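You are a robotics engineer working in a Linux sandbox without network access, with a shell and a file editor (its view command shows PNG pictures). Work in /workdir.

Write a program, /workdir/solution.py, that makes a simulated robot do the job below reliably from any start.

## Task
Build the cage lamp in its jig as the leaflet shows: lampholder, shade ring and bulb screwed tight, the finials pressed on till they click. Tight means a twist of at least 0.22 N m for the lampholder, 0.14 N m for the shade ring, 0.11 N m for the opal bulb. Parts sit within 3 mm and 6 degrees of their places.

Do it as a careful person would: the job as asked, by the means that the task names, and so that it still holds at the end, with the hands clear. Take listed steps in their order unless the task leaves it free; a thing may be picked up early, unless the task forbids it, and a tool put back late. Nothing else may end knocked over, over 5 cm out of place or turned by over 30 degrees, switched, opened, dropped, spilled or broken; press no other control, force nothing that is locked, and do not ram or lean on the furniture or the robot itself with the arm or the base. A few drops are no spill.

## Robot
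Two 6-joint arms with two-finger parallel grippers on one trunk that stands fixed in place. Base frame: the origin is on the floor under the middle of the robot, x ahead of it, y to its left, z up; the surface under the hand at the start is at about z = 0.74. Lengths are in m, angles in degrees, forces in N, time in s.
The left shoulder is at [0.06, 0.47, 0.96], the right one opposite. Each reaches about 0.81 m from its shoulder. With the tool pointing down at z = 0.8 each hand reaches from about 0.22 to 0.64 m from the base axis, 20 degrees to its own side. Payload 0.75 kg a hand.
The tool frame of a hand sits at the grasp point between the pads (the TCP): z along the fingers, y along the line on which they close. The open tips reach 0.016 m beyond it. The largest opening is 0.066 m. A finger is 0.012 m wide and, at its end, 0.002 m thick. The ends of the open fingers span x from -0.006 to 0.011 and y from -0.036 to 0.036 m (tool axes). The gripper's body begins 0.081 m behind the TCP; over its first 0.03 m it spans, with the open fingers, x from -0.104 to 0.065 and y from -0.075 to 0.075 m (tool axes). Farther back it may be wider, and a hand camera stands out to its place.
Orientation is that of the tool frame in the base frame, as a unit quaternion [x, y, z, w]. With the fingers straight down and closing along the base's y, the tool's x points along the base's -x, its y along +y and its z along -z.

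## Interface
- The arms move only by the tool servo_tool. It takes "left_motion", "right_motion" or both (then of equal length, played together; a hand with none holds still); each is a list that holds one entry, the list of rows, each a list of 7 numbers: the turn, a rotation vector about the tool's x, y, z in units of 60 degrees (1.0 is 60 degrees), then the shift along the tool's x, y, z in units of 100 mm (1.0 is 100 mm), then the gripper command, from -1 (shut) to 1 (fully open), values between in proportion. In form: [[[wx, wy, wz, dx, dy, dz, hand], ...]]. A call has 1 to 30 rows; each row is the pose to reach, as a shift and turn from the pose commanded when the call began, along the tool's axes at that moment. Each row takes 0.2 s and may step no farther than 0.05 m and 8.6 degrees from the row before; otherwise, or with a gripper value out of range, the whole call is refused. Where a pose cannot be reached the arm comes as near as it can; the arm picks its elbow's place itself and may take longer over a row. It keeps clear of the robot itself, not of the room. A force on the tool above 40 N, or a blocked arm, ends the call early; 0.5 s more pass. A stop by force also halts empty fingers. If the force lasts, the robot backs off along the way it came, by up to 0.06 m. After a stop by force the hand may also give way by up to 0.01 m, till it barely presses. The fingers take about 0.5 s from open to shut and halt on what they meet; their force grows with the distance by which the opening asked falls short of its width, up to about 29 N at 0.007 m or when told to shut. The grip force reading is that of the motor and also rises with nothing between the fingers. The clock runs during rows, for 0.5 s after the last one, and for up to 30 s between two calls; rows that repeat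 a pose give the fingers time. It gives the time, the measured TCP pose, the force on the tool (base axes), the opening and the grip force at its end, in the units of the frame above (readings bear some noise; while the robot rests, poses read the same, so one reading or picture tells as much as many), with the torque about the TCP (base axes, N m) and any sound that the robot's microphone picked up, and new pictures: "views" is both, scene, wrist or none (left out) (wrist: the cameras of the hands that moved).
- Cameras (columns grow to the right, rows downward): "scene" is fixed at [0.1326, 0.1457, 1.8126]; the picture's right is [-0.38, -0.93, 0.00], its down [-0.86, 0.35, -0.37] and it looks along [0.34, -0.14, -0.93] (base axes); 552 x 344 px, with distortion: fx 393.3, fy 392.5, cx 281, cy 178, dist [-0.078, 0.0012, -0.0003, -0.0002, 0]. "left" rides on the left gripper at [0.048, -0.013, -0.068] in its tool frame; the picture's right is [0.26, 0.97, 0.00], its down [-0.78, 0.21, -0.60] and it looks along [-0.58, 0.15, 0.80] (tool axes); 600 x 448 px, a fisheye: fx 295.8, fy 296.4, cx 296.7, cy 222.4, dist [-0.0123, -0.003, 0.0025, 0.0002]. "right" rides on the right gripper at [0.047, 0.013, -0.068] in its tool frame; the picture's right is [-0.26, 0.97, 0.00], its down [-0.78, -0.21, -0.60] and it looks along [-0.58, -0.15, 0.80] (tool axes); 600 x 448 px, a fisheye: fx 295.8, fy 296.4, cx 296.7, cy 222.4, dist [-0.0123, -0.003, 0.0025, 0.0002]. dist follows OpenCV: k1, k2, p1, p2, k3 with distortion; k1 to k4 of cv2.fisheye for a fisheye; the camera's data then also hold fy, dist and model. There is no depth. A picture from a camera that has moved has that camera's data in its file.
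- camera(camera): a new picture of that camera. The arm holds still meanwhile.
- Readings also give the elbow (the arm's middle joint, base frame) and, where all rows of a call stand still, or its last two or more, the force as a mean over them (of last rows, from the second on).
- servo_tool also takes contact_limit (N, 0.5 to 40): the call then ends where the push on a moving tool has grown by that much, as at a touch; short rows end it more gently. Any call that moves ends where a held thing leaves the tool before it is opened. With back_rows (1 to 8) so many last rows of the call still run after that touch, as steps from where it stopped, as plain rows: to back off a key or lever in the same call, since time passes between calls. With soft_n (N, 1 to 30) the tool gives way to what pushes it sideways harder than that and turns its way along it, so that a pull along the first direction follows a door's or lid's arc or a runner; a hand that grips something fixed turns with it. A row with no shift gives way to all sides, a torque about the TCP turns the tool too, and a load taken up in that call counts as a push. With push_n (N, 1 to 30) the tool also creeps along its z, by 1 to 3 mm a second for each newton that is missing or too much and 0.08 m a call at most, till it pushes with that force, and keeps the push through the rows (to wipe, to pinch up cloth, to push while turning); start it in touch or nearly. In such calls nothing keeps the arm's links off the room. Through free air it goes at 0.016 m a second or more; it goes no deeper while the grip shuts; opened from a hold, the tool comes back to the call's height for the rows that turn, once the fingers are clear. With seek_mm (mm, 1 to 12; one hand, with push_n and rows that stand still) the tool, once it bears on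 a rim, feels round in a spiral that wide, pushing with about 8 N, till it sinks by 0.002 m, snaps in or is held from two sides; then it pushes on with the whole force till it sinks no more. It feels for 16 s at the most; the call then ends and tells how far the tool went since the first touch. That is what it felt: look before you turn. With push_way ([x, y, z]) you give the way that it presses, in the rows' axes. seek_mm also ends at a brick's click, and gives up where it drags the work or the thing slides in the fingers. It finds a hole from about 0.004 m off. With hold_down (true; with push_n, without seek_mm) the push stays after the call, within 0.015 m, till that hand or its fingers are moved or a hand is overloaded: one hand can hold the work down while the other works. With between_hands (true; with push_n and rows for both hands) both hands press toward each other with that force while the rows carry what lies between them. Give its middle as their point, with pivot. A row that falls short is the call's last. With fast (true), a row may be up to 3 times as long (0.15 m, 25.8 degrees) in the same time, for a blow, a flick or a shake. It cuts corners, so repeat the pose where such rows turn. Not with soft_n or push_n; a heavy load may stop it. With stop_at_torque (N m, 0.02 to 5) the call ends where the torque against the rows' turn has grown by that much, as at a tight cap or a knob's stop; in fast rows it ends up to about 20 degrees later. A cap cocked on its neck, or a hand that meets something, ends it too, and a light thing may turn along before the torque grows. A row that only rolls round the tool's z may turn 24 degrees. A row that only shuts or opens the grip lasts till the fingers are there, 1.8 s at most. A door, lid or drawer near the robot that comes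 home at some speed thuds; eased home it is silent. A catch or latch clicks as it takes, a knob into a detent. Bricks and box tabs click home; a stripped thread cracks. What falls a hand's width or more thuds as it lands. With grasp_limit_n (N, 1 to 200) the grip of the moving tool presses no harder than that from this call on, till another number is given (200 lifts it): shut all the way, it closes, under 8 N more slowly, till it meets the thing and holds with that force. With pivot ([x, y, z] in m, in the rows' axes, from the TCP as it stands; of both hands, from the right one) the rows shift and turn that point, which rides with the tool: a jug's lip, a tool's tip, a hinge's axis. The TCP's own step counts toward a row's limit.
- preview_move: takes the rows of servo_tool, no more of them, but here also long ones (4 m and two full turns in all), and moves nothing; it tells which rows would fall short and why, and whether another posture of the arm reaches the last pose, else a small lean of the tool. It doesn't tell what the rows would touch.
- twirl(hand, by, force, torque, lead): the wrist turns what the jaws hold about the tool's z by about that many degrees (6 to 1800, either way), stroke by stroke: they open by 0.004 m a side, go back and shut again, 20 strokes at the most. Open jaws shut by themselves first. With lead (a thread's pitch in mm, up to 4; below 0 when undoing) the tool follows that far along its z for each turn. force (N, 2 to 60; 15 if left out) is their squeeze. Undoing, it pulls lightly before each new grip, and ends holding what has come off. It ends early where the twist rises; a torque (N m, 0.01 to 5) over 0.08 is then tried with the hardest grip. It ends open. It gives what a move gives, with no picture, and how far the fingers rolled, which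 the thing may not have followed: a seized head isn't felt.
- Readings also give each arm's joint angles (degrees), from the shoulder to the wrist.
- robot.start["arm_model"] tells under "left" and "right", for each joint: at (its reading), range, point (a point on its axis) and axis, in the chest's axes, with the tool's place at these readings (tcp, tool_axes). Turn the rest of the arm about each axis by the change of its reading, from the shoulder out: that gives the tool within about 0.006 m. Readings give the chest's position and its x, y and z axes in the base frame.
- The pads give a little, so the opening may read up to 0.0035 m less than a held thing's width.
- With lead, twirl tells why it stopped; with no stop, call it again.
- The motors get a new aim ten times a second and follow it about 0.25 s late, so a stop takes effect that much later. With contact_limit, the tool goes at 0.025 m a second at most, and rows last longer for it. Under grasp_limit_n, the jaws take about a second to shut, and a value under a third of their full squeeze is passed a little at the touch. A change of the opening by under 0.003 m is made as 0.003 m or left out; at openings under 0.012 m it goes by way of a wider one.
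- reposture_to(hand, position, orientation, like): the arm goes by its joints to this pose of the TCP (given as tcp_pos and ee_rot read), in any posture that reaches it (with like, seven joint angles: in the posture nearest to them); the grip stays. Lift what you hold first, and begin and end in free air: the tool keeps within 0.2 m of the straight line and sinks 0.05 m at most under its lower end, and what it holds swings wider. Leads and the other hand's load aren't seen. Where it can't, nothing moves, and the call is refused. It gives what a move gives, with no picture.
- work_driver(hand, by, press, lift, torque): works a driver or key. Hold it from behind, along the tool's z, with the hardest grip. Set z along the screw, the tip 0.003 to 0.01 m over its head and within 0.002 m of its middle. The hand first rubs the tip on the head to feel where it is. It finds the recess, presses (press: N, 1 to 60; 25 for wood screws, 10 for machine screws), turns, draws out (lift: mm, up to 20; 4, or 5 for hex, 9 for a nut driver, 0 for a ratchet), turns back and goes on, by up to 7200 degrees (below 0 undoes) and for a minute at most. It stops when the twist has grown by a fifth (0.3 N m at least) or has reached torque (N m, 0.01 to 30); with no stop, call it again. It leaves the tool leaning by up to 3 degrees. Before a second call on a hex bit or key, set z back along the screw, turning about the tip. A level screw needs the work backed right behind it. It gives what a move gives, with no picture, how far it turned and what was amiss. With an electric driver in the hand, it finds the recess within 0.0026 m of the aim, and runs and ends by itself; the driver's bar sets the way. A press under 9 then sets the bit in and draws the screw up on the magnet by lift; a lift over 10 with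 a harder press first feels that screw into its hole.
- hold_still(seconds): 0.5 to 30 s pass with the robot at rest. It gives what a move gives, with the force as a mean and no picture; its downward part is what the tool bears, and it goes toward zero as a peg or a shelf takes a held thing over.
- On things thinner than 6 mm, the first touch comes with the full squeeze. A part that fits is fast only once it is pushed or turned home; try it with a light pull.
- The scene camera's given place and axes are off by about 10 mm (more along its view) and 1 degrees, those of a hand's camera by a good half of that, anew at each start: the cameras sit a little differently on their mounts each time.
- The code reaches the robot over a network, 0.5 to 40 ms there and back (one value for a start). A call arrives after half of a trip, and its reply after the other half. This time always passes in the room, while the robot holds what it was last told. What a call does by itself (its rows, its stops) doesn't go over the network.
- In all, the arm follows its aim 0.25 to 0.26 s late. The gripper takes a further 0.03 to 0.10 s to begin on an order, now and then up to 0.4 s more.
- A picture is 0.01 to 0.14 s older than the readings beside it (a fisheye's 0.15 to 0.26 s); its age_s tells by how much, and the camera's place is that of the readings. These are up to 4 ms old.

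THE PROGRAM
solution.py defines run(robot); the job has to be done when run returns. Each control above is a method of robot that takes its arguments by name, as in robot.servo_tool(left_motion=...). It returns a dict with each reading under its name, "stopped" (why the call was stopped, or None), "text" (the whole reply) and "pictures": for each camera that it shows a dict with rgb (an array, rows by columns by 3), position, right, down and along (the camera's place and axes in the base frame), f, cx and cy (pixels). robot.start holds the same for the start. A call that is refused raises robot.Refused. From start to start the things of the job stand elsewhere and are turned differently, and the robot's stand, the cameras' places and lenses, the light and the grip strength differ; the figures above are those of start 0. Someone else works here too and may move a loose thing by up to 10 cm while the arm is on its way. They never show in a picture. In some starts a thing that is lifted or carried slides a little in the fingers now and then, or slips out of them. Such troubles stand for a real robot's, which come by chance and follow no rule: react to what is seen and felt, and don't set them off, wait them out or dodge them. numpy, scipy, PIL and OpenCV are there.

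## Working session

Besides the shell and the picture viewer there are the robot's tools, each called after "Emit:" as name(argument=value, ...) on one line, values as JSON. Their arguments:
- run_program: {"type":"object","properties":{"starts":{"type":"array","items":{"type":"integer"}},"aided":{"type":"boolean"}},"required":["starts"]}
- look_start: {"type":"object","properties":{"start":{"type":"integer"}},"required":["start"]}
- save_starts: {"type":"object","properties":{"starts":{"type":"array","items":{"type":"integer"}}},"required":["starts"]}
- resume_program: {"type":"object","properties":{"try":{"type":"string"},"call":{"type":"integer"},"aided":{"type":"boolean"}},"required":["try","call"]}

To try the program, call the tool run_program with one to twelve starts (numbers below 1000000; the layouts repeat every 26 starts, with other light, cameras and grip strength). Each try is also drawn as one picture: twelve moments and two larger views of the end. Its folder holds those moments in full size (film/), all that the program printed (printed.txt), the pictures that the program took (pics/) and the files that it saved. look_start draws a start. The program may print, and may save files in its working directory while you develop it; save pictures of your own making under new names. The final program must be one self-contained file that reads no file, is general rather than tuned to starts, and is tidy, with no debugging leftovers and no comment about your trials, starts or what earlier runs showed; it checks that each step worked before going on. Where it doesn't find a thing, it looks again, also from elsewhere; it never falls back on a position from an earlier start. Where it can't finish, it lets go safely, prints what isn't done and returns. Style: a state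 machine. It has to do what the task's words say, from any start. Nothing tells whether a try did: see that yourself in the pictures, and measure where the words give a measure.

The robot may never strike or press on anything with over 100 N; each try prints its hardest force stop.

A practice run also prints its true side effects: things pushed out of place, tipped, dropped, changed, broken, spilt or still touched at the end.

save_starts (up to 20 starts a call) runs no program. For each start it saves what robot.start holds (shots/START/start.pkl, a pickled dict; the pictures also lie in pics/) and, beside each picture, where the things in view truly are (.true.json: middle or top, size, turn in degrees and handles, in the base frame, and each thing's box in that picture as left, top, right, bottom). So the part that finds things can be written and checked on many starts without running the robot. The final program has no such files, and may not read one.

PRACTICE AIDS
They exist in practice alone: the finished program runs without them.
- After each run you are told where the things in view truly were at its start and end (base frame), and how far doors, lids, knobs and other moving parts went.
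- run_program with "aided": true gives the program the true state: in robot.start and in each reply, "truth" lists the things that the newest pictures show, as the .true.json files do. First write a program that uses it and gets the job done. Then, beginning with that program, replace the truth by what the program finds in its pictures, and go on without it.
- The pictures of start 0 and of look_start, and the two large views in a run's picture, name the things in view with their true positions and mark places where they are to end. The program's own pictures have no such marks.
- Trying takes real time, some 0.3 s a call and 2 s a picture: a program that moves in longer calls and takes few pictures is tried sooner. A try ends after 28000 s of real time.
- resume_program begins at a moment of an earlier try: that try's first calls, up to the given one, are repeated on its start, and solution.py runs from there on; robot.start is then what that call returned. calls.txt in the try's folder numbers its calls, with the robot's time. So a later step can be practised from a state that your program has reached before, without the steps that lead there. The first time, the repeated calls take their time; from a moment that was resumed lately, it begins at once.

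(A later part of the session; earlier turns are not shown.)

```bash
cd /workdir && cat src/a_head.py src/e_arm.py src/f_plan.py
```

```text
"""Builds the cage lamp in its jig, as a state machine for the two-armed robot."""
from collections import Counter, namedtuple
from contextlib import suppress
from copy import copy
from functools import cache, cached_property
from itertools import product

import cv2
import numpy as np
from scipy.spatial import cKDTree
from scipy.spatial.distance import cdist
from scipy.spatial.transform import Rotation

TABLE = 0.74
UP = np.array([0.0, 0.0, 1.0])
SIDES = {"left": -1.0, "right": 1.0}
CHANCE = np.random.default_rng(0)
rad = np.radians
norm = np.linalg.norm


class Setback(Exception):
    """A step did not come out as it should."""


class Stopped(Setback):
    """A move ended before its last row."""


class Lost(Setback):
    """A part is not where it was thought to be."""


# ---------------------------------------------------------------- geometry

def unit(v):
    return v / np.maximum(norm(v, axis=-1, keepdims=True), 1e-12)


def wrap(angle, period=2 * np.pi):
    return (angle + period / 2) % period - period / 2


def rot(axis, angle):
    """Rotation matrices about the x (0), y (1) or z (2) axis, for one angle or many."""
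    angle = np.asarray(angle, float)
    i, j = (axis + 1) % 3, (axis + 2) % 3
    m = np.zeros(angle.shape + (3, 3))
    m[..., axis, axis] = 1
    m[..., i, i] = m[..., j, j] = np.cos(angle)
    m[..., j, i] = np.sin(angle)
    m[..., i, j] = -m[..., j, i]
    return m


def turn(rotvec):
    return Rotation.from_rotvec(rotvec).as_matrix()


def rotvec(matrix):
    return Rotation.from_matrix(matrix).as_rotvec()


def pose(place=(0, 0, 0), axes=np.eye(3)):
    """The matrices of one pose or many."""
    t = np.zeros(np.broadcast_shapes(np.shape(place)[:-1], axes.shape[:-2]) + (4, 4))
    t[..., :3, :3], t[..., :3, 3], t[..., 3, 3] = axes, place, 1
    return t


def inverse(t):
    return pose(-t[:3, :3].T @ t[:3, 3], t[:3, :3].T)


def apply(t, points):
    return np.asarray(points, float) @ t[:3, :3].T + t[:3, 3]


def shifted(t, by):
    return pose(t[..., :3, 3] + by, t[..., :3, :3])


def raised(t, height):
    return shifted(t, UP * height)


def backed(t, by):
    return shifted(t, -by * t[..., :3, 2])


def turned(t, vector, about):
    """The pose t after a turn by a rotation vector about a point."""
    r = turn(vector)
    return pose(about + r @ (t[:3, 3] - about), r @ t[:3, :3])


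def between(a, b, share):
    return pose(a[:3, 3] + share * (b[:3, 3] - a[:3, 3]),
                turn(share * rotvec(b[:3, :3] @ a[:3, :3].T)) @ a[:3, :3])


def apart(a, b):
    """Distance and angle between two poses."""
    return norm(a[:3, 3] - b[:3, 3]), norm(rotvec(a[:3, :3] @ b[:3, :3].T))


def heading(v):
    return np.arctan2(v[1], v[0])


def polar(radius, angle, z=0.0):
    radius, angle, z = np.broadcast_arrays(radius, angle, z)
    return np.stack([radius * np.cos(angle), radius * np.sin(angle), z], -1)


def tool_axes(yaw, lean=0.0, roll=0.0):
    """Fingers down and leaning toward yaw, the way that the hand's camera faces."""
    return rot(2, yaw) @ rot(1, -lean) @ np.diag([-1.0, 1.0, -1.0]) @ rot(2, roll)


# -------------------------------------------------------------- kinematics

UPPER_ARM = np.array([0.05955, 0.0, 0.3])
FOREARM = 0.3
HAND = 0.2


def shoulder(side):
    return np.array([0.06, -0.47 * SIDES[side], 0.96])


def chain(side, q):
    """Elbow, wrist, TCP and tool axes for joint angles q (one set or many)."""
    s, q = SIDES[side], np.asarray(q)
    r = rot(2, s * q[..., 0]) @ rot(1, q[..., 1])
    elbow = shoulder(side) + r @ UPPER_ARM
    r = r @ rot(1, q[..., 2])
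    wrist = elbow + FOREARM * r[..., 2]
    r = r @ rot(2, s * q[..., 3]) @ rot(1, q[..., 4]) @ rot(2, s * q[..., 5])
    return elbow, wrist, wrist + HAND * r[..., 2], r


def forward(side, q):
    return pose(*chain(side, q)[2:])


def backward(side, t):
    """Joint angles for tool poses t, elbow up and wrist bent down; NaN beyond reach."""
    s = SIDES[side]
    w = t[..., :3, 3] - HAND * t[..., :3, 2] - shoulder(side)
    upper, crank = norm(UPPER_ARM), np.arctan2(UPPER_ARM[0], UPPER_ARM[2])
    cos = ((w * w).sum(-1) - upper ** 2 - FOREARM ** 2) / (2 * upper * FOREARM)
    bend = np.arccos(np.where(np.abs(cos) <= 1, cos, np.nan))
    swing = np.arctan2(w[..., 1], w[..., 0])
    rise = (np.arctan2(np.hypot(w[..., 0], w[..., 1]), w[..., 2])
            - np.arctan2(FOREARM * np.sin(bend), upper + FOREARM * cos))
    m = np.swapaxes(rot(2, swing) @ rot(1, rise + bend), -1, -2) @ t[..., :3, :3]
    return np.stack([s * swing, rise - crank, bend + crank,
                     s * np.arctan2(m[..., 1, 2], m[..., 0, 2]),
                     np.arccos(np.clip(m[..., 2, 2], -1, 1)),
                     s * np.arctan2(m[..., 2, 1], -m[..., 2, 0])], -1)


# -------------------------------------------------------------------- arms

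LOWEST, HIGHEST = rad([-150, -95, 30, -165, 9, -168]), rad([150, 69.6, 165, 165, 117, 168])
LEVERS = np.array([0.6, 0.6, 0.45, 0.15, 0.25, 0.12])
OPEN, STAND_OFF = 0.066, 0.05


def jacobian(side, q):
    """How the TCP's shift and turn follow from the joints."""
    place, axes = chain(side, q + 1e-6 * np.vstack([np.zeros(6), np.eye(6)]))[2:]
    return np.hstack([place[1:] - place[0], rotvec(axes[1:] @ axes[0].T)]).T / 1e-6


def travel(a, b):
    return norm((a - b) * LEVERS, axis=-1)


def opening_for(width):
    return OPEN if width > 0.045 else width + 0.018


class Arm:
    """Moves one arm. Each joint sticks until its aim leads it by the edge of a friction band,
    so aims are set ahead by that edge while it moves and in the band's middle at rest."""

    STIFFNESS = np.array([43.0, 220.0, 227.0, 60.0, 37.0, 10.0])
    BAND = rad([0.16, 0.72, 0.38, 0.22, 0.25, 0.2])
    ASTRAY = rad([1.3, 2.3, 1.6, 2, 2, 2])

    def __init__(self, cell, side):
        self.cell, self.side = cell, side
        self.linkage = Linkage(side)
        self.middle = rad([0, -1.05, -0.42, 0, 0, 0])
        self.opening, self.load, self.grip, self.held = OPEN, None, None, None
        self.q = self.aim = self.width = self.force = self.torque = None
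        self.troubles = []

    @property
    def tool(self):
        return self.linkage.tool(self.q)

    @property
    def other(self):
        return next(arm for arm in self.cell.arms if arm is not self)

    @property
    def emptied(self):
        """Whether the load has slipped out of the fingers."""
        return bool(self.load) and self.width < 0.4 * self.held

    def spheres(self, q=None, opening=None, loaded=True):
        """The arm, its hand and its load as spheres, in one posture or many."""
        q, link = self.q if q is None else q, self.linkage
        hand = hand_balls(max(self.opening, self.width) if opening is None else opening)
        if self.load and loaded:
            hand = np.vstack([hand, placed(self.grip, self.load.shape.coarse)])
        elbow, wrist, tcp, axes = chain(self.side, q + link.errors[:6])
        shares = np.linspace(0, 1, 8)[:, None]
        centres = np.concatenate([shoulder(self.side) + shares[3:] * (elbow - shoulder(self.side))[..., None, :],
                                  elbow[..., None, :] + shares * (wrist - elbow)[..., None, :],
                                  tcp[..., None, :] + hand[:, :3] @ np.swapaxes(axes, -1, -2)], -2)
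        radii = np.r_[np.full(13, 0.045), hand[:, 3]]
        return np.concatenate([apply(link.foot(), centres), np.broadcast_to(radii[:, None], centres.shape[:-1] + (1,))], -1)

    def strain(self, q):
        """How awkward postures are: infinite out of range, and higher near those that have led to trouble."""
        excess = np.stack([(q[..., 1] - rad(60)) / rad(8), (rad(60) - q[..., 2]) / rad(22), (rad(35) - q[..., 4]) / rad(20)])
        cost = ((np.maximum(excess, 0) ** 2).sum(0) + (q[..., 3] / rad(110)) ** 2 + (q[..., 5] / rad(150)) ** 4
                + sum(1.5 * np.exp(-(travel(q, trouble) / 0.08) ** 2) for trouble in self.troubles))
        return np.where(((q > LOWEST) & (q < HIGHEST)).all(-1), cost, np.inf)

    def joints(self, tools):
        path = self.linkage.joints(np.array(tools))
        if not np.isfinite(path).all():
            raise Setback(f"the {self.side} arm cannot reach a pose")
        return path

    def before(self, tools, share=1.0):
        """Poses in front of grips: drawn back along the fingers, or partly upward where that would straighten the wrist."""
        straight = (self.linkage.joints(backed(tools, STAND_OFF))[..., 4] < rad(16)) & (np.abs(tools[..., 2, 1]) < 0.2)
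        return np.where(straight[..., None, None], raised(backed(tools, 0.015 * share), 0.04 * share), backed(tools, STAND_OFF * share))

    def read(self, reply):
        self.q = backward(self.side, told_pose(reply, self.side))
        self.width = reply[self.side + "_width"]
        self.force, self.torque = (np.array(reply[self.side + key]) for key in ("_ft_force", "_torque"))
        if self.load:
            self.load.place = self.tool @ self.grip

    def led(self, q, steps=0.0):
        """The aims for postures that are reached by the given steps of the joints."""
        burden = rad([0, 0.8, 0, 0, 0, 0]) * np.clip(np.sin(q[..., 1:2]) - 0.33, -0.3, None)
        return q + self.middle - burden + (self.BAND + burden) * np.clip(steps / rad(0.01), -1, 1)

    def take_aim(self):
        """Puts the commanded pose, which no reading tells, at a known place."""
        self.aim = self.led(np.clip(self.q, LOWEST, HIGHEST))
        t = forward(self.side, self.aim)
        with suppress(self.cell.robot.Refused):
            self.cell.call("reposture_to", hand=self.side, position=t[:3, 3].tolist(),
                           orientation=Rotation.from_matrix(t[:3, :3]).as_quat().tolist(),
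                           like=np.insert(np.degrees(self.aim), 2, 0).tolist())

    def halt(self, reason):
        self.take_aim()
        raise Stopped(f"the {self.side} arm {reason}")

    def play(self, aims, **options):
        """Runs through joint aims, one a row."""
        steps = []
        for before, aim in zip([self.aim] + list(aims), aims):
            far, wide = apart(forward(self.side, before), forward(self.side, aim))
            count = int(max(far / 0.047, wide / rad(8.2))) + 1
            steps += list(np.linspace(before, aim, count + 1)[1:])
        for part in np.array_split(np.array(steps), -(-len(steps) // 30)):
            origin = inverse(forward(self.side, self.aim))
            moves = [origin @ forward(self.side, aim) for aim in part]
            rows = [np.r_[rotvec(t[:3, :3]) / rad(60), t[:3, 3] / 0.1, 2 * self.opening / OPEN - 1].tolist() for t in moves]
            reply = self.cell.call("servo_tool", **{self.side + "_motion": [rows]}, **options)
            self.aim = part[-1]
            if self.emptied:
                self.halt(f"lost the {self.load.name}")
            if reply["stopped"]:
                self.halt(reply["stopped"])
            if "out of reach" in reply["text"]:
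                self.troubles.append(self.q)
                self.halt("fell short of a pose")

    def aims_along(self, path, pace):
        """Aims that lead the arm along a path of joint angles at up to pace metres a row."""
        length = np.r_[0, np.cumsum(norm(np.diff(path, axis=0) * [0.55, 0.55, 0.4, 0.25, 0.3, 0.25], axis=1))]
        shares = np.linspace(0, 1, int(1.2 * length[-1] / pace) + 2)
        shares -= 0.5 * np.sin(2 * np.pi * shares) / (2 * np.pi)
        points = np.array([np.interp(shares * length[-1], length, column) for column in np.transpose(path)]).T
        aims = list(self.led(points[1:], np.diff(points, axis=0)))
        return aims + aims[-1:] * 2

    def follow(self, path, pace):
        self.play(self.aims_along(np.vstack([self.q, path]), pace) + [self.led(path[-1])])

    def slide(self, target, pace=0.015):
        """Moves the tool in a straight line. Joints that are nearly right already are left at rest."""
        far, wide = apart(self.tool, target)
        shares = np.linspace(0, 1, int(far / 0.01 + wide / 0.1) + 2)[1:]
        path = self.joints([between(self.tool, target, share) for share in shares])
        self.follow(np.where(np.abs(path - self.q).max(0) * LEVERS < 0.0008, self.q, path), pace)

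    def arrive(self, goal):
        """Checks a move through free air, and shifts the bands' middles by a part of what it fell short."""
        if (np.abs(goal - self.q) > self.ASTRAY).any():
            self.halt("did not get to its goal")
        self.middle = self.middle + np.clip(goal - self.q, -self.BAND, self.BAND) * [0.05, 0.3, 0.2, 0.05, 0.1, 0.05]

    def settle(self, target, point, beside, above):
        """Moves the tool to a pose through free air, until a point that rides with it is that near to its place."""
        for _ in range(4):
            off = apply(self.tool @ inverse(target), point) - point
            if norm(off[:2]) < beside and abs(off[2]) < above and apart(self.tool, target)[1] < rad(1):
                break
            self.slide(target)
            self.arrive(self.joints(target))

    def move_fingers(self, opening):
        self.opening = opening
        for _ in range(2):
            with suppress(Stopped):
                return self.play([self.aim], grasp_limit_n=200)

    def take(self, thing, grip):
        self.load, self.grip, self.held = thing, grip, self.width
        thing.place = self.tool @ grip

    def slack(self):
        """The ways that the load may have swung or slid between the pads."""
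        axes, angles = self.tool[:3, :3], {"hoop": (3, 2, 1.5), "bulb": (3, 3.5, 3)}.get(self.load.name, (1.2, 3.5, 1.5))
        return np.hstack([swings(self.load, self.tool[:3, 3], axes, angles),
                          np.vstack([axes * (0.002, 0.0015, 0.002), np.zeros((3, 3))])])

    def let_go(self, width):
        """Opens the fingers from a thing of that width and draws them back."""
        self.load = None
        self.move_fingers(opening_for(width))
        self.slide(self.before(self.tool), 0.02)

    def push(self, force):
        """How far the aims have to lie beyond a posture for the tool to bear down with a force."""
        return -force * jacobian(self.side, self.q)[2] / self.STIFFNESS

    def bear(self, tools, force, **options):
        """Leads the tool through poses, one a row, while it bears down with a force."""
        path = self.joints(tools)
        self.play(self.led(path, np.diff(np.vstack([self.q, path]), axis=0)) + self.push(force), **options)

    def press(self, tool, point, force, wiggle):
        """Bears down with a force beyond the shoulder's friction, wiggles by some degrees about a point, and eases off."""
        circle = [turned(tool, polar(rad(wiggle), angle), point) for angle in np.linspace(0, 7, 4 + 2 * wiggle)]
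        shares = np.r_[0.3, 0.6, 0.8, np.ones(len(circle)), 0.6, 0.3, 0][:, None]
        self.play(self.led(self.joints([tool] * 3 + circle + [tool] * 3), shares * np.eye(6)[1]) + shares * self.push(force))

    def stab(self, tool, point, way, tilt):
        """Lifts the load off a rim, tips it about a point of it so that its edge toward way dips, sets it
        down a little short, pushes it on along way and rights it."""
        tipped = turned(tool, tilt * np.cross(UP, way), point)
        off = self.joints(raised(self.tool, 0.003 + max((tipped - self.tool)[2, 3], 0)))
        path = self.joints([shifted(t, height * UP + slide * way) for t, height, slide in (
            (tipped, 0.004, -0.0015), (tipped, -0.0015, -0.0015), (tipped, -0.005, 0.001), (tool, -0.006, 0))])
        self.play(self.aims_along([self.q, off, path[0]], 0.007) + self.aims_along(path, 0.004) + [self.led(path[-1])])

    def rock(self, tool, point, way, stroke, tilt):
        """Tips the load about a point so that its edge toward way dips, draws it along way from
        stroke[0] to stroke[1] until that edge meets a wall, and rights it there."""
        def at(slide, share, height=0.0):
            return shifted(turned(tool, share * tilt * np.cross(UP, way), point), slide * way + height * UP)

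        self.slide(at(stroke[0], 1, 0.003), 0.01)
        self.bear([at(stroke[0], 1, 0.001), at(stroke[0], 1)] + [at(slide, 1) for slide in np.linspace(*stroke, 7)]
                  + [at(stroke[1], share) for share in (0.7, 0.4, 0.1, -0.2, -0.2)]
                  + [at(stroke[1] * share, 0, -0.001) for share in (0.6, 0.3, 0)], 3.5)
# ---------------------------------------------------------------- planning

class Obstacles:
    """A floor, the robot's slab and a set of spheres, to keep other spheres away from."""

    SIGHT = 0.035

    def __init__(self, spheres, floor=TABLE):
        self.floor = floor
        sizes = BEAD * 1.5 ** np.ceil(np.log(np.maximum(spheres[:, 3] / BEAD, 1)) / np.log(1.5) - 0.2)
        self.groups = [(cKDTree(spheres[sizes == size, :3], leafsize=32, balanced_tree=False),
                        spheres[sizes == size, 3].max()) for size in np.unique(sizes)]

    def gaps(self, spheres, headroom=1.0):
        """The room around each sphere; of its height over the floor only one part in headroom counts."""
        centres, radii = spheres[..., :3], spheres[..., 3]
        gaps = np.minimum((centres[..., 2] - self.floor - radii) / headroom, self.SIGHT)
        gaps = np.minimum(gaps, norm(np.maximum(centres[..., ::2] - SLAB, 0), axis=-1) - radii)
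        for tree, size in self.groups:
            reach = radii + size + self.SIGHT
            near = ((centres > tree.mins - reach[..., None]) & (centres < tree.maxes + reach[..., None])).all(-1)
            for batch in (near & (radii < 0.01), near & (radii >= 0.01)):
                if batch.any():
                    found = tree.query(centres[batch], eps=0.05, distance_upper_bound=reach[batch].max())[0]
                    gaps[batch] = np.minimum(gaps[batch], found - size - radii[batch])
        return gaps

    def crowding(self, spheres):
        """A cost for each set of a hand's spheres: infinite if any of them has too little room."""
        radii = spheres[..., 3]
        room = self.gaps(spheres) - 0.0005 - 0.3 * np.minimum(radii, 0.025)
        cost = 2 * (np.clip(1 - room / np.minimum(0.02, 2 * radii), 0, 1) ** 2 * np.where(radii > 0.005, 1, 0.4)).max(-1)
        return np.where(room.min(-1) > 0, cost, np.inf)


def clearance(one, other):
    """The least gap between two sets of spheres."""
    return (cdist(one[:, :3], other[:, :3]) - one[:, 3:] - other[:, 3]).min()


def shortest(lengths):
    """The shortest way from node 0 to node 1."""
    total, after = lengths[:, 1].copy(), np.ones(len(lengths), int)
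    total[1] = 0
    for _ in range(5):
        ways = lengths + total
        better = ways.min(1) < total
        total, after = np.where(better, ways.min(1), total), np.where(better, ways.argmin(1), after)
    path = [0]
    while path[-1] != 1:
        path.append(after[path[-1]])
    return path


def route(arm, goal, obstacles, margin=0.022):
    """A short path of postures to the goal that keeps a margin, less so next to its ends."""
    def gaps(postures):
        return obstacles.gaps(arm.spheres(postures), headroom=3)

    def clear(a, b):
        path = np.linspace(a, b, int(travel(a, b) / 0.012) + 3)[1:-1]
        for part in (path[2::5], np.delete(path, np.s_[2::5], 0)):
            need = np.minimum((spare + 4 * margin * travel(part[:, None], ends)[..., None]).min(1), margin)
            if (gaps(part) < need).any():
                return False
        return True

    ends = np.array([arm.q, goal])
    spare = gaps(ends) - 0.002
    if clear(*ends):
        return ends[1:]
    tools = [arm.linkage.tool(q) for q in ends]
    for count in (30, 200):
        stops = [raised(backed(t, back), height) for t in tools
                 for height, back in ((0.04, 0), (0.09, 0), (0.16, 0), (0.24, 0), (0, 0.06), (0.06, 0.06), (0.12, 0.12))]
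        stops += [shifted(t, by) for t in tools for by in CHANCE.normal([0, 0, 0.06], 0.05, (count // 3, 3))]
        for share in CHANCE.uniform(-0.1, 1.1, count):
            t = shifted(between(*tools, share), CHANCE.normal([-0.04, 0, 0.1], 0.09))
            stops.append(turned(t, CHANCE.normal(0, 0.3, 3), t[:3, 3]))
        nodes = arm.linkage.joints(np.array(stops))
        mixes = nodes[CHANCE.integers(len(nodes), size=(2, count))]
        nodes = np.vstack([nodes, np.hstack([mixes[0, :, :3], ends[CHANCE.integers(2, size=count), 3:]]), mixes.mean(0)])
        nodes = nodes[np.isfinite(arm.strain(nodes))]
        nodes = np.vstack([ends, nodes[gaps(nodes).min(-1) > margin]])
        lengths, passed = travel(nodes[:, None], nodes) + 0.03, set()
        for _ in range(2 * count + 40):
            path = shortest(lengths)
            for i, j in zip(path, path[1:]):
                if (i, j) not in passed and not clear(nodes[i], nodes[j]):
                    lengths[i, j] = lengths[j, i] = 1e3
                    lengths[[i, j]] += 0.02
                    break
                passed.add((i, j))
            else:
                return nodes[path[1:]]
    return None


def viewpoints(arm, points, obstacles, screens, far=0.15, dip=rad(28), beside=()):
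    """Postures from which the arm's camera sees the points past the screens, best first and each
    with its cost. They look from other sides than the views beside."""
    count, centre = 2500, points.mean(0)
    lens = arm.linkage.lens()
    yaws, dips = CHANCE.uniform(-np.pi, np.pi, count), CHANCE.uniform(rad(8), rad(85), count)
    eyes = centre - far * CHANCE.uniform(1, 1.9, (count, 1)) * polar(np.cos(dips), yaws, -np.sin(dips))
    axes = tool_axes(yaws + CHANCE.normal(0, 0.25, count), np.pi / 2 - dips - CHANCE.uniform(0.1, 0.85, count))
    tools = np.concatenate([arm.tool[None], pose(eyes - axes @ lens[:3, 3], axes)])
    postures = np.vstack([arm.q, arm.linkage.joints(tools[1:])])
    cameras = tools @ lens
    sight = centre - cameras[:, :3, 3]
    costs = (0.4 * arm.strain(postures) + 1.2 * np.abs(np.log(norm(sight, axis=1) / far)) + 0.8 * travel(postures, arm.q)
             + 1.5 * (np.arcsin(-unit(sight)[:, 2]) - dip) ** 2 + 2 * (1 - (unit(sight) * cameras[:, :3, 2]).sum(1)))
    for view in beside:
        alike = (unit(sight[:, :2]) @ unit((centre - view.eye)[:2])) ** 2
        costs += np.where((alike > 0.8) & (view.linkage is arm.linkage), np.inf, 1.2 * alike)
    costs[0] -= 0.3
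    order = np.argsort(np.nan_to_num(costs, nan=np.inf))[:min(400, np.isfinite(costs).sum())]
    order = order[obstacles.gaps(arm.spheres(postures[order], OPEN), headroom=1.5).min(-1) > 0.02][:100]
    for k in order:
        rays = unit(apply(inverse(cameras[k]), points))
        lost = hidden(cameras[k, :3, 3], points, np.vstack([screens, placed(tools[k], fingers(OPEN))]), 0.008)
        costs[k] += 4 * (lost | (rays[:, 2] < 0.55) | (np.abs(rays[:, 1]) > 0.65)).mean()
    return [(costs[k], postures[k]) for k in sorted(order, key=costs.__getitem__)]


class Grips:
    """The ways to hold a kind of thing, as tool poses in its frame: a row for each style,
    and in it a copy for each turn that leaves the thing looking the same."""

    PAD = 0.003
    ANGLES = rad(np.r_[np.arange(-180, 180, 12), np.outer((1, -1), (30, 40, 44, 52, 56)).ravel()])

    def __init__(self, shape, turns, pinches):
        own = cKDTree(shape.beads)
        styles = []
        for point, axis, width, depth, cost in pinches:
            across = unit(np.array(axis, float))
            down = unit(across * across[2] - UP)
            hand = hand_balls(opening_for(width / 1000))
            for angle in self.ANGLES:
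                along = turn(across * angle) @ down
                axes = np.c_[np.cross(across, along), across, along]
                t = pose(np.array(point) / 1000 - axes @ [self.PAD, 0, depth / 1000], axes)
                way_in = np.vstack([placed(backed(t, back), hand) for back in np.linspace(0, STAND_OFF, 6)])
                shut = placed(t, fingers(width / 1000))
                if ((own.query(way_in[:, :3])[0] > BEAD + 1.15 * way_in[:, 3]).all()
                        and (own.query(shut[:, :3])[0] > 0.0005 + shut[:, 3]).all()):
                    styles.append((t, width / 1000, cost))
        poses, self.widths, self.costs = (np.array(column) for column in zip(*styles))
        self.turns = pose(axes=rot(2, 2 * np.pi * np.arange(turns) / turns))
        self.poses = self.turns @ poses[:, None]

    def including(self, hold, width):
        """These grips and one more style."""
        more = copy(self)
        more.poses = np.concatenate([self.poses, [self.turns @ hold]])
        more.widths, more.costs = np.r_[self.widths, width], np.r_[self.costs, 0]
        return more

    def costs_at(self, arm, place, lift, obstacles):
        """What it costs the arm to take the thing from a place or to leave it there, with each grip,
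        if the thing has to rise by lift to come free."""
        tools = place @ self.poses
        stages = [tools, arm.before(tools), raised(tools, lift), arm.before(tools, 0.5)]
        postures = arm.linkage.joints(np.array(stages))
        costs = arm.strain(postures).max(0) + self.costs[:, None] / 2
        costs[(np.ptp(postures, axis=0) > 1.5).any(-1)] = np.inf
        for width in np.unique(self.widths):
            crowding = np.zeros(costs.shape)
            for stage in postures:
                chosen = np.isfinite(costs + crowding) & (self.widths == width)[:, None]
                spheres = arm.spheres(stage[chosen], opening_for(width), loaded=False)
                crowding[chosen] = np.maximum(crowding[chosen], obstacles.crowding(spheres))
            costs += crowding
        return costs
```

```bash
cd /workdir && cat src/g_parts.py src/h_find.py
```

```text
# ------------------------------------------------------------------- parts

def round_pinches(width, *levels, yaws=(0,)):
    """Pinches across a round thing; a level is a height, a depth in the fingers and a cost."""
    return [((0, 0, height), polar(1, rad(yaw)), width, depth, cost) for height, depth, cost in levels for yaw in yaws]


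def rib_pinches():
    """Pinches across a rib, the better the nearer to its foot; those with the very tips are for one that lies."""
    pinches = []
    for piece, share, depth, cost in ((1, 0.5, 5, 0), (2, 0.15, 5, 0.2), (2, 0.45, 5, 0.3), (2, 0.75, 5, 0.5), (3, 0.3, 5, 0.7),
                                      (3, 0.75, 5, 1), (4, 0.6, 5, 1.3), (1, 0.4, 13.5, 2.5), (2, 0.2, 13.5, 2.5)):
        start, end = RIB_PATH[piece:piece + 2]
        for axis, width in ((np.cross(end - start, (0, 1, 0)), 5), (np.array([0, 1, 0]), 4))[:1 if depth > 10 else 2]:
            pinches += [(start + share * (end - start), sign * axis, width, depth, cost) for sign in (1, -1)]
    return pinches


# For each kind of part: how many turns about its axis leave it looking the same, and where it is pinched.
HOLDS = {
    "cord grip": (6, round_pinches(14, (52, 3, 0), (68, 3, 0.6), yaws=(30,))),
    "collar": (24, round_pinches(54, (9, 10, 0), (11, 11, 0.3))),
    "hub": (6, round_pinches(29, (34, 10, 0), (36, 11, 0.5), yaws=(0, 15, 30, 45))),
    "lampholder": (24, round_pinches(38, (38, 4, 0), (28, 6, 0.2))),
    "sleeve": (24, round_pinches(44, (32, 4, 0))),
    "shade ring": (24, round_pinches(54, (7, 12, 0), (9, 12, 0.5))),
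    "bulb": (24, round_pinches(51, (75, 2, 0)) + round_pinches(26, (13, 8, 1.5))
             + [((0, 0, 76), (0.95, 0, slant), 51, 7, 1) for slant in (0.31, -0.31)]),
    "rib": (1, rib_pinches()),
    "hoop": (6, [(polar(76.3, rad(at), 2.5), polar(sign, rad(at)), 9, depth, cost + abs(at - 30) / 40)
                 for at in (20, 30, 40) for sign in (1, -1) for depth, cost in ((8, 0), (11.5, 1), (15, 3))]),
    "finial": (24, round_pinches(15, (9, 12.5, 0), (10, 12.5, 0.5))),
}
RIB_HOMES = [pose((0.0198, 0.165 + 0.05 * k, 0.026), rot(1, rad(2.85))) for k in range(6)]
GRIP_HOME, BULB_HOME = pose((0.105, -0.195, 0.004)), pose((0.105, -0.381, 0.004))
RAISED = [box(-60, 60, -60, 60, 0, 33), box(70, 140, -420, -160, 0, 26), box(-10, 50, 135, 445, 0, 26),
          box(-165, 35, -395, -305, 0, 14)]
NOTHING = np.zeros((0, 4))

# Shares of a thing's outline that the pictures must show: to look no further, to find it, and to find it again close by.
PLAIN_TO_SEE, SURE, LIKELY = 0.62, 0.5, 0.38


def resting(name, shift):
    """The freedom of a thing that lies loose."""
    if name in ("hoop", "rib", "cord grip", "bulb"):
        return freedom(shift, 2, 5, 0.001)
    return freedom(shift, spin=7)


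def seated(thing):
    """The freedom of a part on its seat."""
    if thing.name == "rib":
        return np.hstack([swings(thing, thing.place[:3, 3], thing.place[:3, :3], (1, 1.5, 2.5)), freedom(0.0005, lift=0.001)])
    return freedom(0.001, 1.5, 3, 0.002)


def symmetry(name):
    return HOLDS[name][0] if name in HOLDS else 1


@cache
def shape_of(name):
    return SHAPES[name]()


@cache
def grips_of(name):
    return Grips(shape_of(name), *HOLDS[name])


class Thing:
    def __init__(self, name, place=None):
        self.name, self.place = name, place
        self.round = symmetry(name) > 6
        self.seat = None

    @property
    def shape(self):
        return shape_of(self.name)

    @property
    def grips(self):
        return grips_of(self.name)

    @property
    def middle(self):
        return apply(self.place, self.shape.middle)

    def sit_on(self, seat):
        """Takes the thing as fitted. A rib leans outward as far as its slot lets it."""
        self.seat, self.place = seat, seat.place @ pose(axes=rot(1, rad(1.1) * (self.name == "rib")))

    def spheres(self, place=None):
        beads = apply(self.place if place is None else place, self.shape.beads)
        return np.c_[beads, np.full(len(beads), self.shape.bead)]
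# ----------------------------------------------------------------- finding

BLACK = ((-1.05, 0.0, -0.07), (0.35, 0.1, 0.12))
BROWN = ((-0.82, 0.24, 0.12), (0.3, 0.08, 0.1))
BRASS = ((-0.55, 0.22, 0.45), (0.5, 0.15, 0.15))
WHITE = ((0.25, -0.09, -0.16), (0.14, 0.1, 0.1))

# For each kind of thing: its colour with its spread, and the turns about x that it can rest in.
LOOKS = {
    "leaflet": (WHITE, (0,)), "cord grip": (BRASS, (0, 86)), "collar": (BLACK, (0,)), "hub": (BROWN, (0,)),
    "lampholder": (WHITE, (0, 90)), "sleeve": (BRASS, (0, 90)), "shade ring": (BLACK, (0,)),
    "bulb": (WHITE, (80,)), "rib": (BLACK, (90, -90)), "hoop": (BLACK, (0,)), "finial": (BRASS, (0, 90)),
}


def likeness(view, pixels, colour):
    return np.exp(-0.5 * (((sample(view.tint, pixels) - colour[0]) / colour[1]) ** 2).sum(-1))


def rests(name):
    """The poses in which a kind of thing can rest on the origin: upright, on its side, or both."""
    shape = shape_of(name)
    for tilt in LOOKS[name][1]:
        rest = pose(axes=rot(0, rad(tilt)))
        yield shifted(rest, -np.r_[apply(rest, shape.middle)[:2], apply(rest, shape.points)[:, 2].min()]) if tilt else rest


class Chart:
    """Maps of the table from above that show where several views see a colour at a height."""

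    CELL = 0.003

    def __init__(self, views, low, high):
        self.views, self.maps = views, {}
        self.flat = np.stack(np.meshgrid(*(np.arange(a, b, self.CELL) for a, b in zip(low, high)), indexing="ij"), -1)

    def map(self, colour, height):
        key = colour, round(height / 0.005)
        if key not in self.maps:
            points = np.dstack([self.flat, np.full(self.flat.shape[:2], TABLE + 0.005 * key[1])])
            total, count = np.zeros((2,) + points.shape[:2], np.float32)
            for view in self.views:
                near = norm(points - view.eye, axis=-1) < 0.6
                pixels = view.project(points[near])
                shown = view.shows(pixels)
                total[near] += shown * likeness(view, pixels, colour)
                count[near] += shown
            self.maps[key] = total / (count + 0.3)
        return self.maps[key]

    def spots(self, colour, beads, level, yaws, most, allowed):
        """The allowed places and yaws at which beads cover the colour best, each with its score."""
        height = min(beads[:, 2].max() * 0.7, 0.03)
        half = int(norm(beads[:, :2], axis=1).max() / self.CELL) + 6

        def footprint(points):
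            cells = np.zeros((2 * half + 1,) * 2, np.float32)
            cells[tuple(np.rint(points[:, :2].T / self.CELL).astype(int) + half)] = 1
            return cv2.morphologyEx(cells, cv2.MORPH_CLOSE, np.ones((5, 5)))

        scores = []
        for yaw in yaws:
            points = beads @ rot(2, yaw).T
            inner = footprint(points[points[:, 2] < 0.06])
            outer = cv2.dilate(inner, np.ones((9, 9))) * (1 - cv2.dilate(footprint(points), np.ones((3, 3))))
            kernel = inner / inner.sum() - 1.3 * outer / outer.sum()
            scores.append(cv2.filter2D(self.map(colour, level + height), -1, kernel, borderType=cv2.BORDER_CONSTANT))
        best, which = np.max(scores, 0), np.argmax(scores, 0)
        peaks = np.argwhere((best == cv2.dilate(best, np.ones((9, 9)))) & (best > 0.05))
        found = [(best[i, j], pose(np.r_[self.flat[i, j], TABLE + level], rot(2, yaws[which[i, j]]))) for i, j in peaks]
        return sorted((spot for spot in found if allowed(spot[1][:3, 3])), key=lambda spot: -spot[0])[:most]

    def guesses(self, name, levels, most, allowed):
        """Likely poses of a kind of thing that rests at an allowed place on one of the levels.
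        They come in groups that differ by turns or slides that hardly show on the chart."""
        found = []
        for rest in rests(name):
            lying, beads = rest[2, 2] < 1, apply(rest, shape_of(name).beads)
            yaws = rad(np.arange(0, 360, 15) if lying else np.arange(-21, 22, 3) if name == "leaflet" else [0])
            turns = rad(np.arange(0, 360, 20 if name == "finial" else 180) if lying else [0, 15, 30, 45] if symmetry(name) == 6 else [0])
            slides = np.outer(np.arange(-0.24, 0.25, 0.04) if name == "leaflet" else [0], (0, 1, 0))
            spots = [spot for level in levels for spot in self.spots(LOOKS[name][0], beads, level, yaws, most, allowed)]
            found += [place @ pose(slides, rot(2, turns)) @ rest for _, place in sorted(spots, key=lambda spot: -spot[0])[:most]]
        return found

    def jig_guesses(self):
        """Likely poses of the jig, from the row of rib feet beside it."""
        feet = np.vstack([np.r_[home[:2, 3], 0.04] + ring(0.003, 0, 8) for home in RIB_HOMES])
        return [place for _, place in self.spots(BLACK, feet, 0, rad(np.arange(-9, 10, 1.5)), 5, any)]


def best_views(views, point, most=5):
    seeing = [view for view in views if view.shows(view.project(point[None]))[0]]
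    return sorted(seeing, key=lambda view: norm(view.eye - point))[:most]


def likeliest(found):
    return max(found, key=lambda pair: pair[0])


def try_guess(name, guess, ways, views, spheres, drift=0.0006):
    """How well a thing near a guessed pose agrees with the views, and the pose that agrees best."""
    thing = Thing(name, guess)
    views = best_views(views, thing.middle)
    if not views:
        return 0.0, guess
    fit = Fit([Guess([thing], ways)], views, lambda _: spheres, drift)
    support, place = fit.support[thing], fit.places[thing]
    if name == "finial":  # So small an outline fits many a speck.
        support *= min(1, np.mean([likeness(view, view.project(apply(place, thing.shape.beads)), BRASS) for view in views]) / 0.45)
    return support, place
```

```bash
cd /workdir && cat src/i_carry.py
```

```text
# ------------------------------------------------------------------ carries

HOVER, LIFT = 0.012, 0.035


def level(millimetres, yaw=0.0, radius=0.0):
    return pose(polar(radius / 1000, yaw, millimetres / 1000), rot(2, yaw))


# The leaflet's steps: the part, the thing that takes it, its poses on that thing (far ones first), and the heights
# over such a pose at which it has to get past a rim.
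ASSEMBLY = {
    "cord grip": ("jig", [level(12)], (21,)),
    "collar": ("cord grip", [level(30)], (68, 55)),
    "hub": ("cord grip", [level(46)], (52, 39)),
    "lampholder": ("cord grip", [level(86)], (12,)),
    "sleeve": ("lampholder", [level(-14)], (70,)),
    "shade ring": ("lampholder", [level(36)], (20,)),
    "bulb": ("lampholder", [level(30)], (26,)),
    "rib": ("hub", [level(26, rad(yaw), 40) for yaw in (30, -30, 90, -90, 150, -150)], (21.4,)),
    "hoop": ("hub", [level(195.2, rad(30))], (14,)),
    "finial": ("rib", [level(175.3, 0, 35.7)], (9.2,)),
}
KIT = Counter({name: 6 if name in ("rib", "finial") else 1 for name in ASSEMBLY})
PEGS, LIGHT = ("cord grip", "bulb", "rib"), ("rib", "hoop", "finial")
PRESSES = ((12, 0), (17, 2), (22, 4))  # Forces on a finial, each with the degrees by which it is wiggled.

# The twist given to each thread lies well over what counts as tight, and under that of the thread below it.
Thread = namedtuple("Thread", "twist turns travel")
THREADS = {"lampholder": Thread(0.65, 4.05, 0.006), "shade ring": Thread(0.35, 3.25, 0.0065), "bulb": Thread(0.28, 3, 0.011)}


class Seat:
    """A place for a part: on a base, or with none on the table or in the air."""

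    def __init__(self, offset, base=None, rims=(0,)):
        self.offset, self.base, self.rims = offset, base, np.array(rims) / 1000
        self.entry = self.rims[0]

    @property
    def place(self):
        return self.base.place @ self.offset if self.base else self.offset

    @property
    def axis(self):
        return self.base.place[:3, 2] if self.base else UP


def seats_for(name, fitted):
    """The seats for a kind of part on the things fitted so far that are still empty, far ones first."""
    base_name, offsets, rims = ASSEMBLY[name]
    bases = sorted((thing for thing in fitted if thing.name == base_name), key=lambda thing: -thing.middle[0])
    return [Seat(offset, base, rims) for base in bases for offset in offsets
            if not any(t.seat and t.seat.base is base and np.array_equal(t.seat.offset, offset) for t in fitted)]


def finished_lamp(jig):
    things = [jig]
    for name in ASSEMBLY:
        things += [Thing(name, seat.place) for seat in seats_for(name, things)]
    return things[1:]


class Carry:
    """An arm takes a thing with a copy of one style of grip and leaves it at a seat with another copy."""

    def __init__(self, cost, arm, thing, grips, style, take, seat, leave):
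        self.cost, self.arm, self.thing, self.seat = cost, arm, thing, seat
        self.hold, self.width = grips.poses[style, take], grips.widths[style]
        self.turn, self.doubt = grips.turns[leave] @ inverse(grips.turns[take]), np.zeros(3)

    @property
    def goal(self):
        return self.seat.place @ self.turn

    @property
    def slant(self):
        """How far the hoop's eyes lie over and under its middle."""
        return 0.076 * norm(np.cross(self.thing.place[:3, 2], self.seat.axis)) if self.thing.name == "hoop" else 0

    @property
    def height(self):
        """How far the thing is over its seat; of the hoop, its highest eye."""
        return (self.thing.place - self.goal)[:3, 3] @ self.seat.axis + self.slant

    @property
    def offset(self):
        """How far the thing is beside its seat."""
        return norm((self.thing.place - self.goal)[:2, 3])

    @property
    def at_seat(self):
        """Whether the thing is on its way down to a seat on the lamp."""
        return bool(self.seat.base) and self.offset < 0.02 and self.height > -0.02

    def tool(self, height):
        """The pose of the tool at which its load is a height over its seat."""
        return shifted(self.goal @ inverse(self.arm.grip), height * self.seat.axis)

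    def mouth(self, rim):
        """Where the thing's lower end meets a rim."""
        return apply(self.goal, (rim + self.thing.shape.bottom) * UP)

    def landmarks(self):
        """Points of the thing and of its base that a view should show, most of them near where the two meet."""
        points = np.vstack([apply(part.place, part.shape.points) for part in (self.thing, self.seat.base)])
        order = np.argsort(norm(points - self.mouth(self.seat.entry), axis=1))
        return points[order[np.int32(np.linspace(0, 1, 70, endpoint=False) ** 3 * len(points))]]

    def square_up(self):
        """Takes the thing as held flat between the pads, within which it can only have slid and swung."""
        off = inverse(self.thing.place @ self.hold) @ self.arm.tool
        self.arm.grip = inverse(self.hold @ pose(off[:3, 3] * [1, 0, 1], rot(1, rotvec(off[:3, :3])[1])))
        self.thing.place = self.arm.tool @ self.arm.grip

    def past(self, rim):
        return self.height < rim - 0.003

    def try_rim(self, rim, go, failures):
        """One go at lowering the thing past a rim: straight down at first, then with slanting
        stabs and, where the grip bears it, with rocking. Later goes aim aside, the way that the views leave in doubt."""
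        arm, name, mouth = self.arm, self.thing.name, self.mouth(rim)
        aside = (polar(0.0003 * min(failures, 3), 2.4 * go + failures)
                 + (go > 1) * (-1) ** (go + failures) * min(1.3 + failures / 2, 2.3) * self.doubt)
        if go == 0 or name in ("hoop", "finial") or go == 2 and name == "rib":
            if rim == self.seat.entry:
                arm.settle(shifted(self.tool(rim + 0.009), aside), mouth, 0.0011, 0.004)
            return arm.slide(shifted(self.tool(rim - 0.006), aside), 0.005)
        outward, sign = heading(mouth - shoulder(arm.side)), 1 if name in PEGS else -1
        twist = 0 if self.thing.round or name in LIGHT else rad((0, 2, -2, -2, 2)[go - 1])
        tool = shifted(turned(self.tool(rim), twist * UP, mouth), aside)
        if go < 3 or name in LIGHT:
            way = polar(1, outward + rad(40) * (-1) ** (go // 2 + failures))
            arm.stab(tool, mouth, way, sign * rad(4))
        else:
            stroke = sign * np.array([-0.0025, 0.003 + 0.02 * (mouth[2] - TABLE - 0.033)])
            arm.rock(tool, mouth, polar(1, outward + rad(130 * (go - 3) + 50 * failures)), stroke, rad(4))

    def ease_down(self, step):
        """Lowers the thing toward its seat in steps, for as long as it follows."""
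        before = np.inf
        while 0.0015 < self.height < before - 0.004:
            before = self.height
            self.arm.slide(self.tool(max(before - step, -0.0025)), 0.006)

    def sink_to(self, height):
        """Pushes the thing down, and stirs it where it wedges, until it is felt at that height over its seat."""
        for force in (0, 5, 8, 12):
            if force:
                self.arm.bear(shifted(self.tool(self.height - 0.002), polar(0.003, rad(np.arange(0, 720, 40)))), force)
            self.arm.slide(self.tool(height - 0.004), 0.008)
            if self.height < height + 0.0035:
                return True
        return False

    def withdraw(self):
        """Draws the thing up until it is clear of its seat."""
        for beyond in (0.01, 0.016, 0.028):
            clear = self.height - 2 * self.slant - self.seat.entry
            if clear < 0.005:
                self.arm.slide(shifted(self.arm.tool, (beyond - clear) * self.seat.axis), 0.008)


def strokes(arm, tools, costs):
    """For each copy of a grip, how many clockwise steps to further copies stay possible."""
    postures = arm.linkage.joints(tools)
    onward = np.isfinite(np.roll(costs, 1, 1)) & (np.abs(np.roll(postures, 1, 1) - postures).max(-1) < 1)
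    possible = [np.isfinite(costs)] + [np.roll(onward, k, 1) for k in range(costs.shape[1] // 2)]
    return np.cumprod(possible, 0)[1:].sum(0)


def cheapest(plans):
    return min(filter(None, plans), key=lambda carries: carries[0].cost, default=[])


class Carrier:
    """Plans the carries that bring one of some like things to a seat. A held thing starts with the grip that it has.
    A plan is a list of carries, of which the first bears the whole cost, and it is empty if there is no way."""

    EASY, DETOUR = 2.4, 1.6

    def __init__(self, cell, things):
        self.cell, self.things, self.name, self.grips = cell, things, things[0].name, things[0].grips
        holder = cell.holder
        if holder:
            self.grips = self.grips.including(inverse(holder.grip), holder.held)
            self.takes = {(holder, holder.load): np.full(self.grips.poses.shape[:2], np.inf)}
            self.takes[holder, holder.load][-1, 0] = 0
        else:
            self.takes = {key: costs for thing in things for key, costs in self.take_costs(thing, thing.place).items()}
        self.obstacles = Obstacles(cell.spheres(things if len(things) == 1 else ()))

    def take_costs(self, thing, place):
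        obstacles = Obstacles(self.cell.spheres([thing]))
        return {(arm, thing): self.grips.costs_at(arm, place, self.cell.lift_for(thing), obstacles) for arm in self.cell.arms}

    def leave_costs(self, seat):
        leaves = {}
        for arm in self.cell.arms:
            costs = self.grips.costs_at(arm, seat.place, seat.entry + HOVER, self.obstacles)
            if seat.base and self.name in THREADS:
                steps = strokes(arm, seat.place @ self.grips.poses, costs)
                costs = np.where(steps >= 2, costs + np.clip(2 - steps / 4, 0, 2), np.inf)
            leaves[arm] = costs + 0.8 * (1 + (seat.place @ self.grips.poses)[..., 2, 2])
        return leaves

    def direct(self, takes, seat, leaves):
        plans = []
        for (arm, thing), costs in takes.items():
            totals = costs.min(1) + leaves[arm].min(1)
            style = totals.argmin()
            if np.isfinite(totals[style]):
                plans.append([Carry(totals[style], arm, thing, self.grips, style, costs[style].argmin(),
                                    seat, leaves[arm][style].argmin())])
        return cheapest(plans)

    def aside(self):
        """Plans that leave the thing resting on free spots of the table: upright, if it stands at all."""
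        thing, poses = self.things[0], list(rests(self.name))
        poses = poses[:1] if poses[0][2, 2] == 1 else [pose(axes=rot(2, yaw)) @ rest for rest in poses for yaw in SIXTHS]
        clutter = Obstacles(self.cell.spheres([thing]), 0)
        for spot in self.cell.free_spots(min(thing.shape.radius, 0.06))[:15:3]:
            seats = [Seat(spot @ rest) for rest in poses if clutter.gaps(thing.spheres(spot @ rest)).min() > 0.02]
            plan = cheapest(self.direct(self.takes, seat, self.leave_costs(seat)) for seat in seats)
            if plan:
                yield plan

    def by_table(self, seat, leaves):
        """A carry to a spot on the table from which the thing can be taken in a better way."""
        for first, in self.aside():
            takes = self.take_costs(first.thing, first.goal)
            then = self.direct(takes, seat, leaves) or self.by_hand(takes, seat, leaves)
            if then:
                first.cost += then[0].cost + self.DETOUR
                return [first]
        return []

    def by_hand(self, takes, seat, leaves):
        """Two carries that meet in the air, where one hand takes the thing from the other."""
        grips, shape = self.grips, self.things[0].shape
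        axes = Rotation.random(2500, random_state=CHANCE).as_matrix()
        places = pose(CHANCE.normal([0.3, 0, 1.03], [0.06, 0.12, 0.05], (2500, 3)) - axes @ shape.middle, axes)
        obstacles = Obstacles(self.cell.spheres(self.things))

        def postures(arm, style, turn_, at):
            tools = at @ grips.poses[style, turn_]
            return arm.linkage.joints(np.array([tools, backed(tools, STAND_OFF)]))

        @cache
        def strains(arm, style, turn_):
            return arm.strain(postures(arm, style, turn_, places)).max(0) + 0.15 * (1 - axes[:, 2, 2])

        @cache
        def hand(style, turn_):
            hold, opening = grips.poses[style, turn_], opening_for(grips.widths[style])
            return np.vstack([placed(backed(hold, back), hand_balls(opening)) for back in (0, STAND_OFF / 2, STAND_OFF)])

        def best_styles(costs, most):
            return [(costs[style].min(), style, costs[style].argmin()) for style in np.argsort(costs.min(1))[:most]
                    if np.isfinite(costs[style].min())]

        pairs = [(first + second + (strains(giver, style, take) + strains(giver.other, next_style, turn_)).min(),
                  first + second + self.DETOUR, giver, thing, (style, take), (next_style, turn_), leave)
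                 for (giver, thing), costs in takes.items() for first, style, take in best_styles(costs, 240 // len(takes))
                 for second, next_style, leave in best_styles(leaves[giver.other], 50) for turn_ in range(0, len(grips.turns), 3)]
        for least, cost, giver, thing, one, two, leave in sorted(pairs, key=lambda pair: pair[0])[:1500]:
            if np.isinf(least) or clearance(hand(*one), hand(*two)) < 0.008:
                continue
            costs = strains(giver, *one) + strains(giver.other, *two)
            for k in np.argsort(costs)[:min(6, np.isfinite(costs).sum())]:
                giving, taking = (arm.spheres(postures(arm, *grip, places[k]), OPEN, loaded=False).reshape(-1, 4)
                                  for arm, grip in ((giver, one), (giver.other, two)))
                if (obstacles.gaps(np.vstack([giving, taking, thing.spheres(places[k])]), headroom=3).min() > 0.03
                        and min(clearance(giving, taking[taking[:, 3] > 0.04]), clearance(taking, giving[giving[:, 3] > 0.04])) > 0.02):
                    return [Carry(cost + costs[k] / 2, giver, thing, grips, *one, Seat(places[k]), one[1]),
                            Carry(0, giver.other, thing, grips, *two, seat, leave)]
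        return []

    def plan(self, seat):
        leaves = self.leave_costs(seat)
        plan = self.direct(self.takes, seat, leaves)
        if plan and plan[0].cost < self.EASY:
            return plan
        if self.name in PEGS:
            return cheapest([plan, self.by_hand(self.takes, seat, leaves)]) or self.by_table(seat, leaves)
        return cheapest([plan, self.by_table(seat, leaves)])


class Turner:
    """Turns a part on its thread, stroke by stroke, with the grip that allows the longest strokes."""

    STEP = rad(15)
    FREE, FIRM = 0.1, 0.33  # Twists: of a part that runs free, and of one on which the pads may begin to slip.
    SPRING = 2.6  # The twist that the wrist builds up in one step against a part that stands.

    def __init__(self, cell, thing, seat, turns):
        self.thing, self.seat, self.thread = thing, seat, THREADS[thing.name]
        grips, obstacles, options = thing.grips, Obstacles(cell.spheres([thing])), []
        for arm in cell.arms:
            costs = grips.costs_at(arm, seat.place, 0, obstacles)
            steps = strokes(arm, seat.place @ grips.poses, np.where(costs < 3.5, costs, np.inf))
            merits = np.minimum(steps, 10) - 0.3 * costs - 3 * grips.costs[:, None] - 8 * (1 + grips.poses[..., 2, 2])
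            merits[steps < 2] = -np.inf
            best = np.unravel_index(merits.argmax(), merits.shape)
            options.append((merits[best] + (arm.load is thing), arm, grips.poses[best], grips.widths[best[0]], steps[best]))
        _, self.arm, self.hold, self.width, self.steps = max(options, key=lambda option: option[0])
        self.turns, self.idle, self.twist, self.firm_steps = turns, [0.15], 0.0, 0.0

    @property
    def tight(self):
        return self.twist >= self.thread.twist or self.firm_steps > 1.3

    @property
    def place(self):
        return self.seat.place @ pose(max(1 - self.turns / self.thread.turns, 0) * self.thread.travel * UP)

    def tool(self, step):
        return self.place @ pose(axes=rot(2, -step * self.STEP)) @ self.hold

    def sweep(self, first, last, rows=2):
        return [self.tool(step) for step in np.linspace(first, last, int(rows * abs(last - first)) + 2)[1:]]

    def stroke(self):
        """One clockwise stroke: in one sweep while the part runs free, slowly near its thread's end, then in
        small steps while its twist is measured against the reading of free strokes. Ends open."""
        arm, wanted, step = self.arm, self.thread.twist, 0.0
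        arm.move_fingers(0)
        if abs(arm.width - self.width) > 0.007:
            raise Setback(f"the fingers missed the {self.thing.name}")
        if self.twist <= self.FREE:
            near_end = self.turns + self.steps * self.STEP / (2 * np.pi) > self.thread.turns - 0.2
            try:
                arm.bear(self.sweep(0, self.steps, 4 if near_end else 2), 3, stop_at_torque=0.08 if near_end else 0.25)
                step = self.steps
                self.idle.append(arm.torque[2])
            except Stopped:
                off = arm.tool[:3, :3] @ self.tool(0)[:3, :3].T
                step = np.clip(wrap(-heading(off[:, 0]) - 1.5) + 1.5, 0, None) / self.STEP
        while step < self.steps and not self.tight:
            more = max(wanted - self.twist, wanted / 2) / self.SPRING
            step += more
            arm.bear([self.tool(step)], 3)
            self.twist = arm.torque[2] - max(np.median(self.idle), 0.1)
            self.firm_steps += more * (self.twist > self.FIRM)
        self.turns += step * self.STEP / (2 * np.pi)
        arm.move_fingers(opening_for(self.width))
        if not self.tight:
            arm.bear(self.sweep(step, 0), 0)
```

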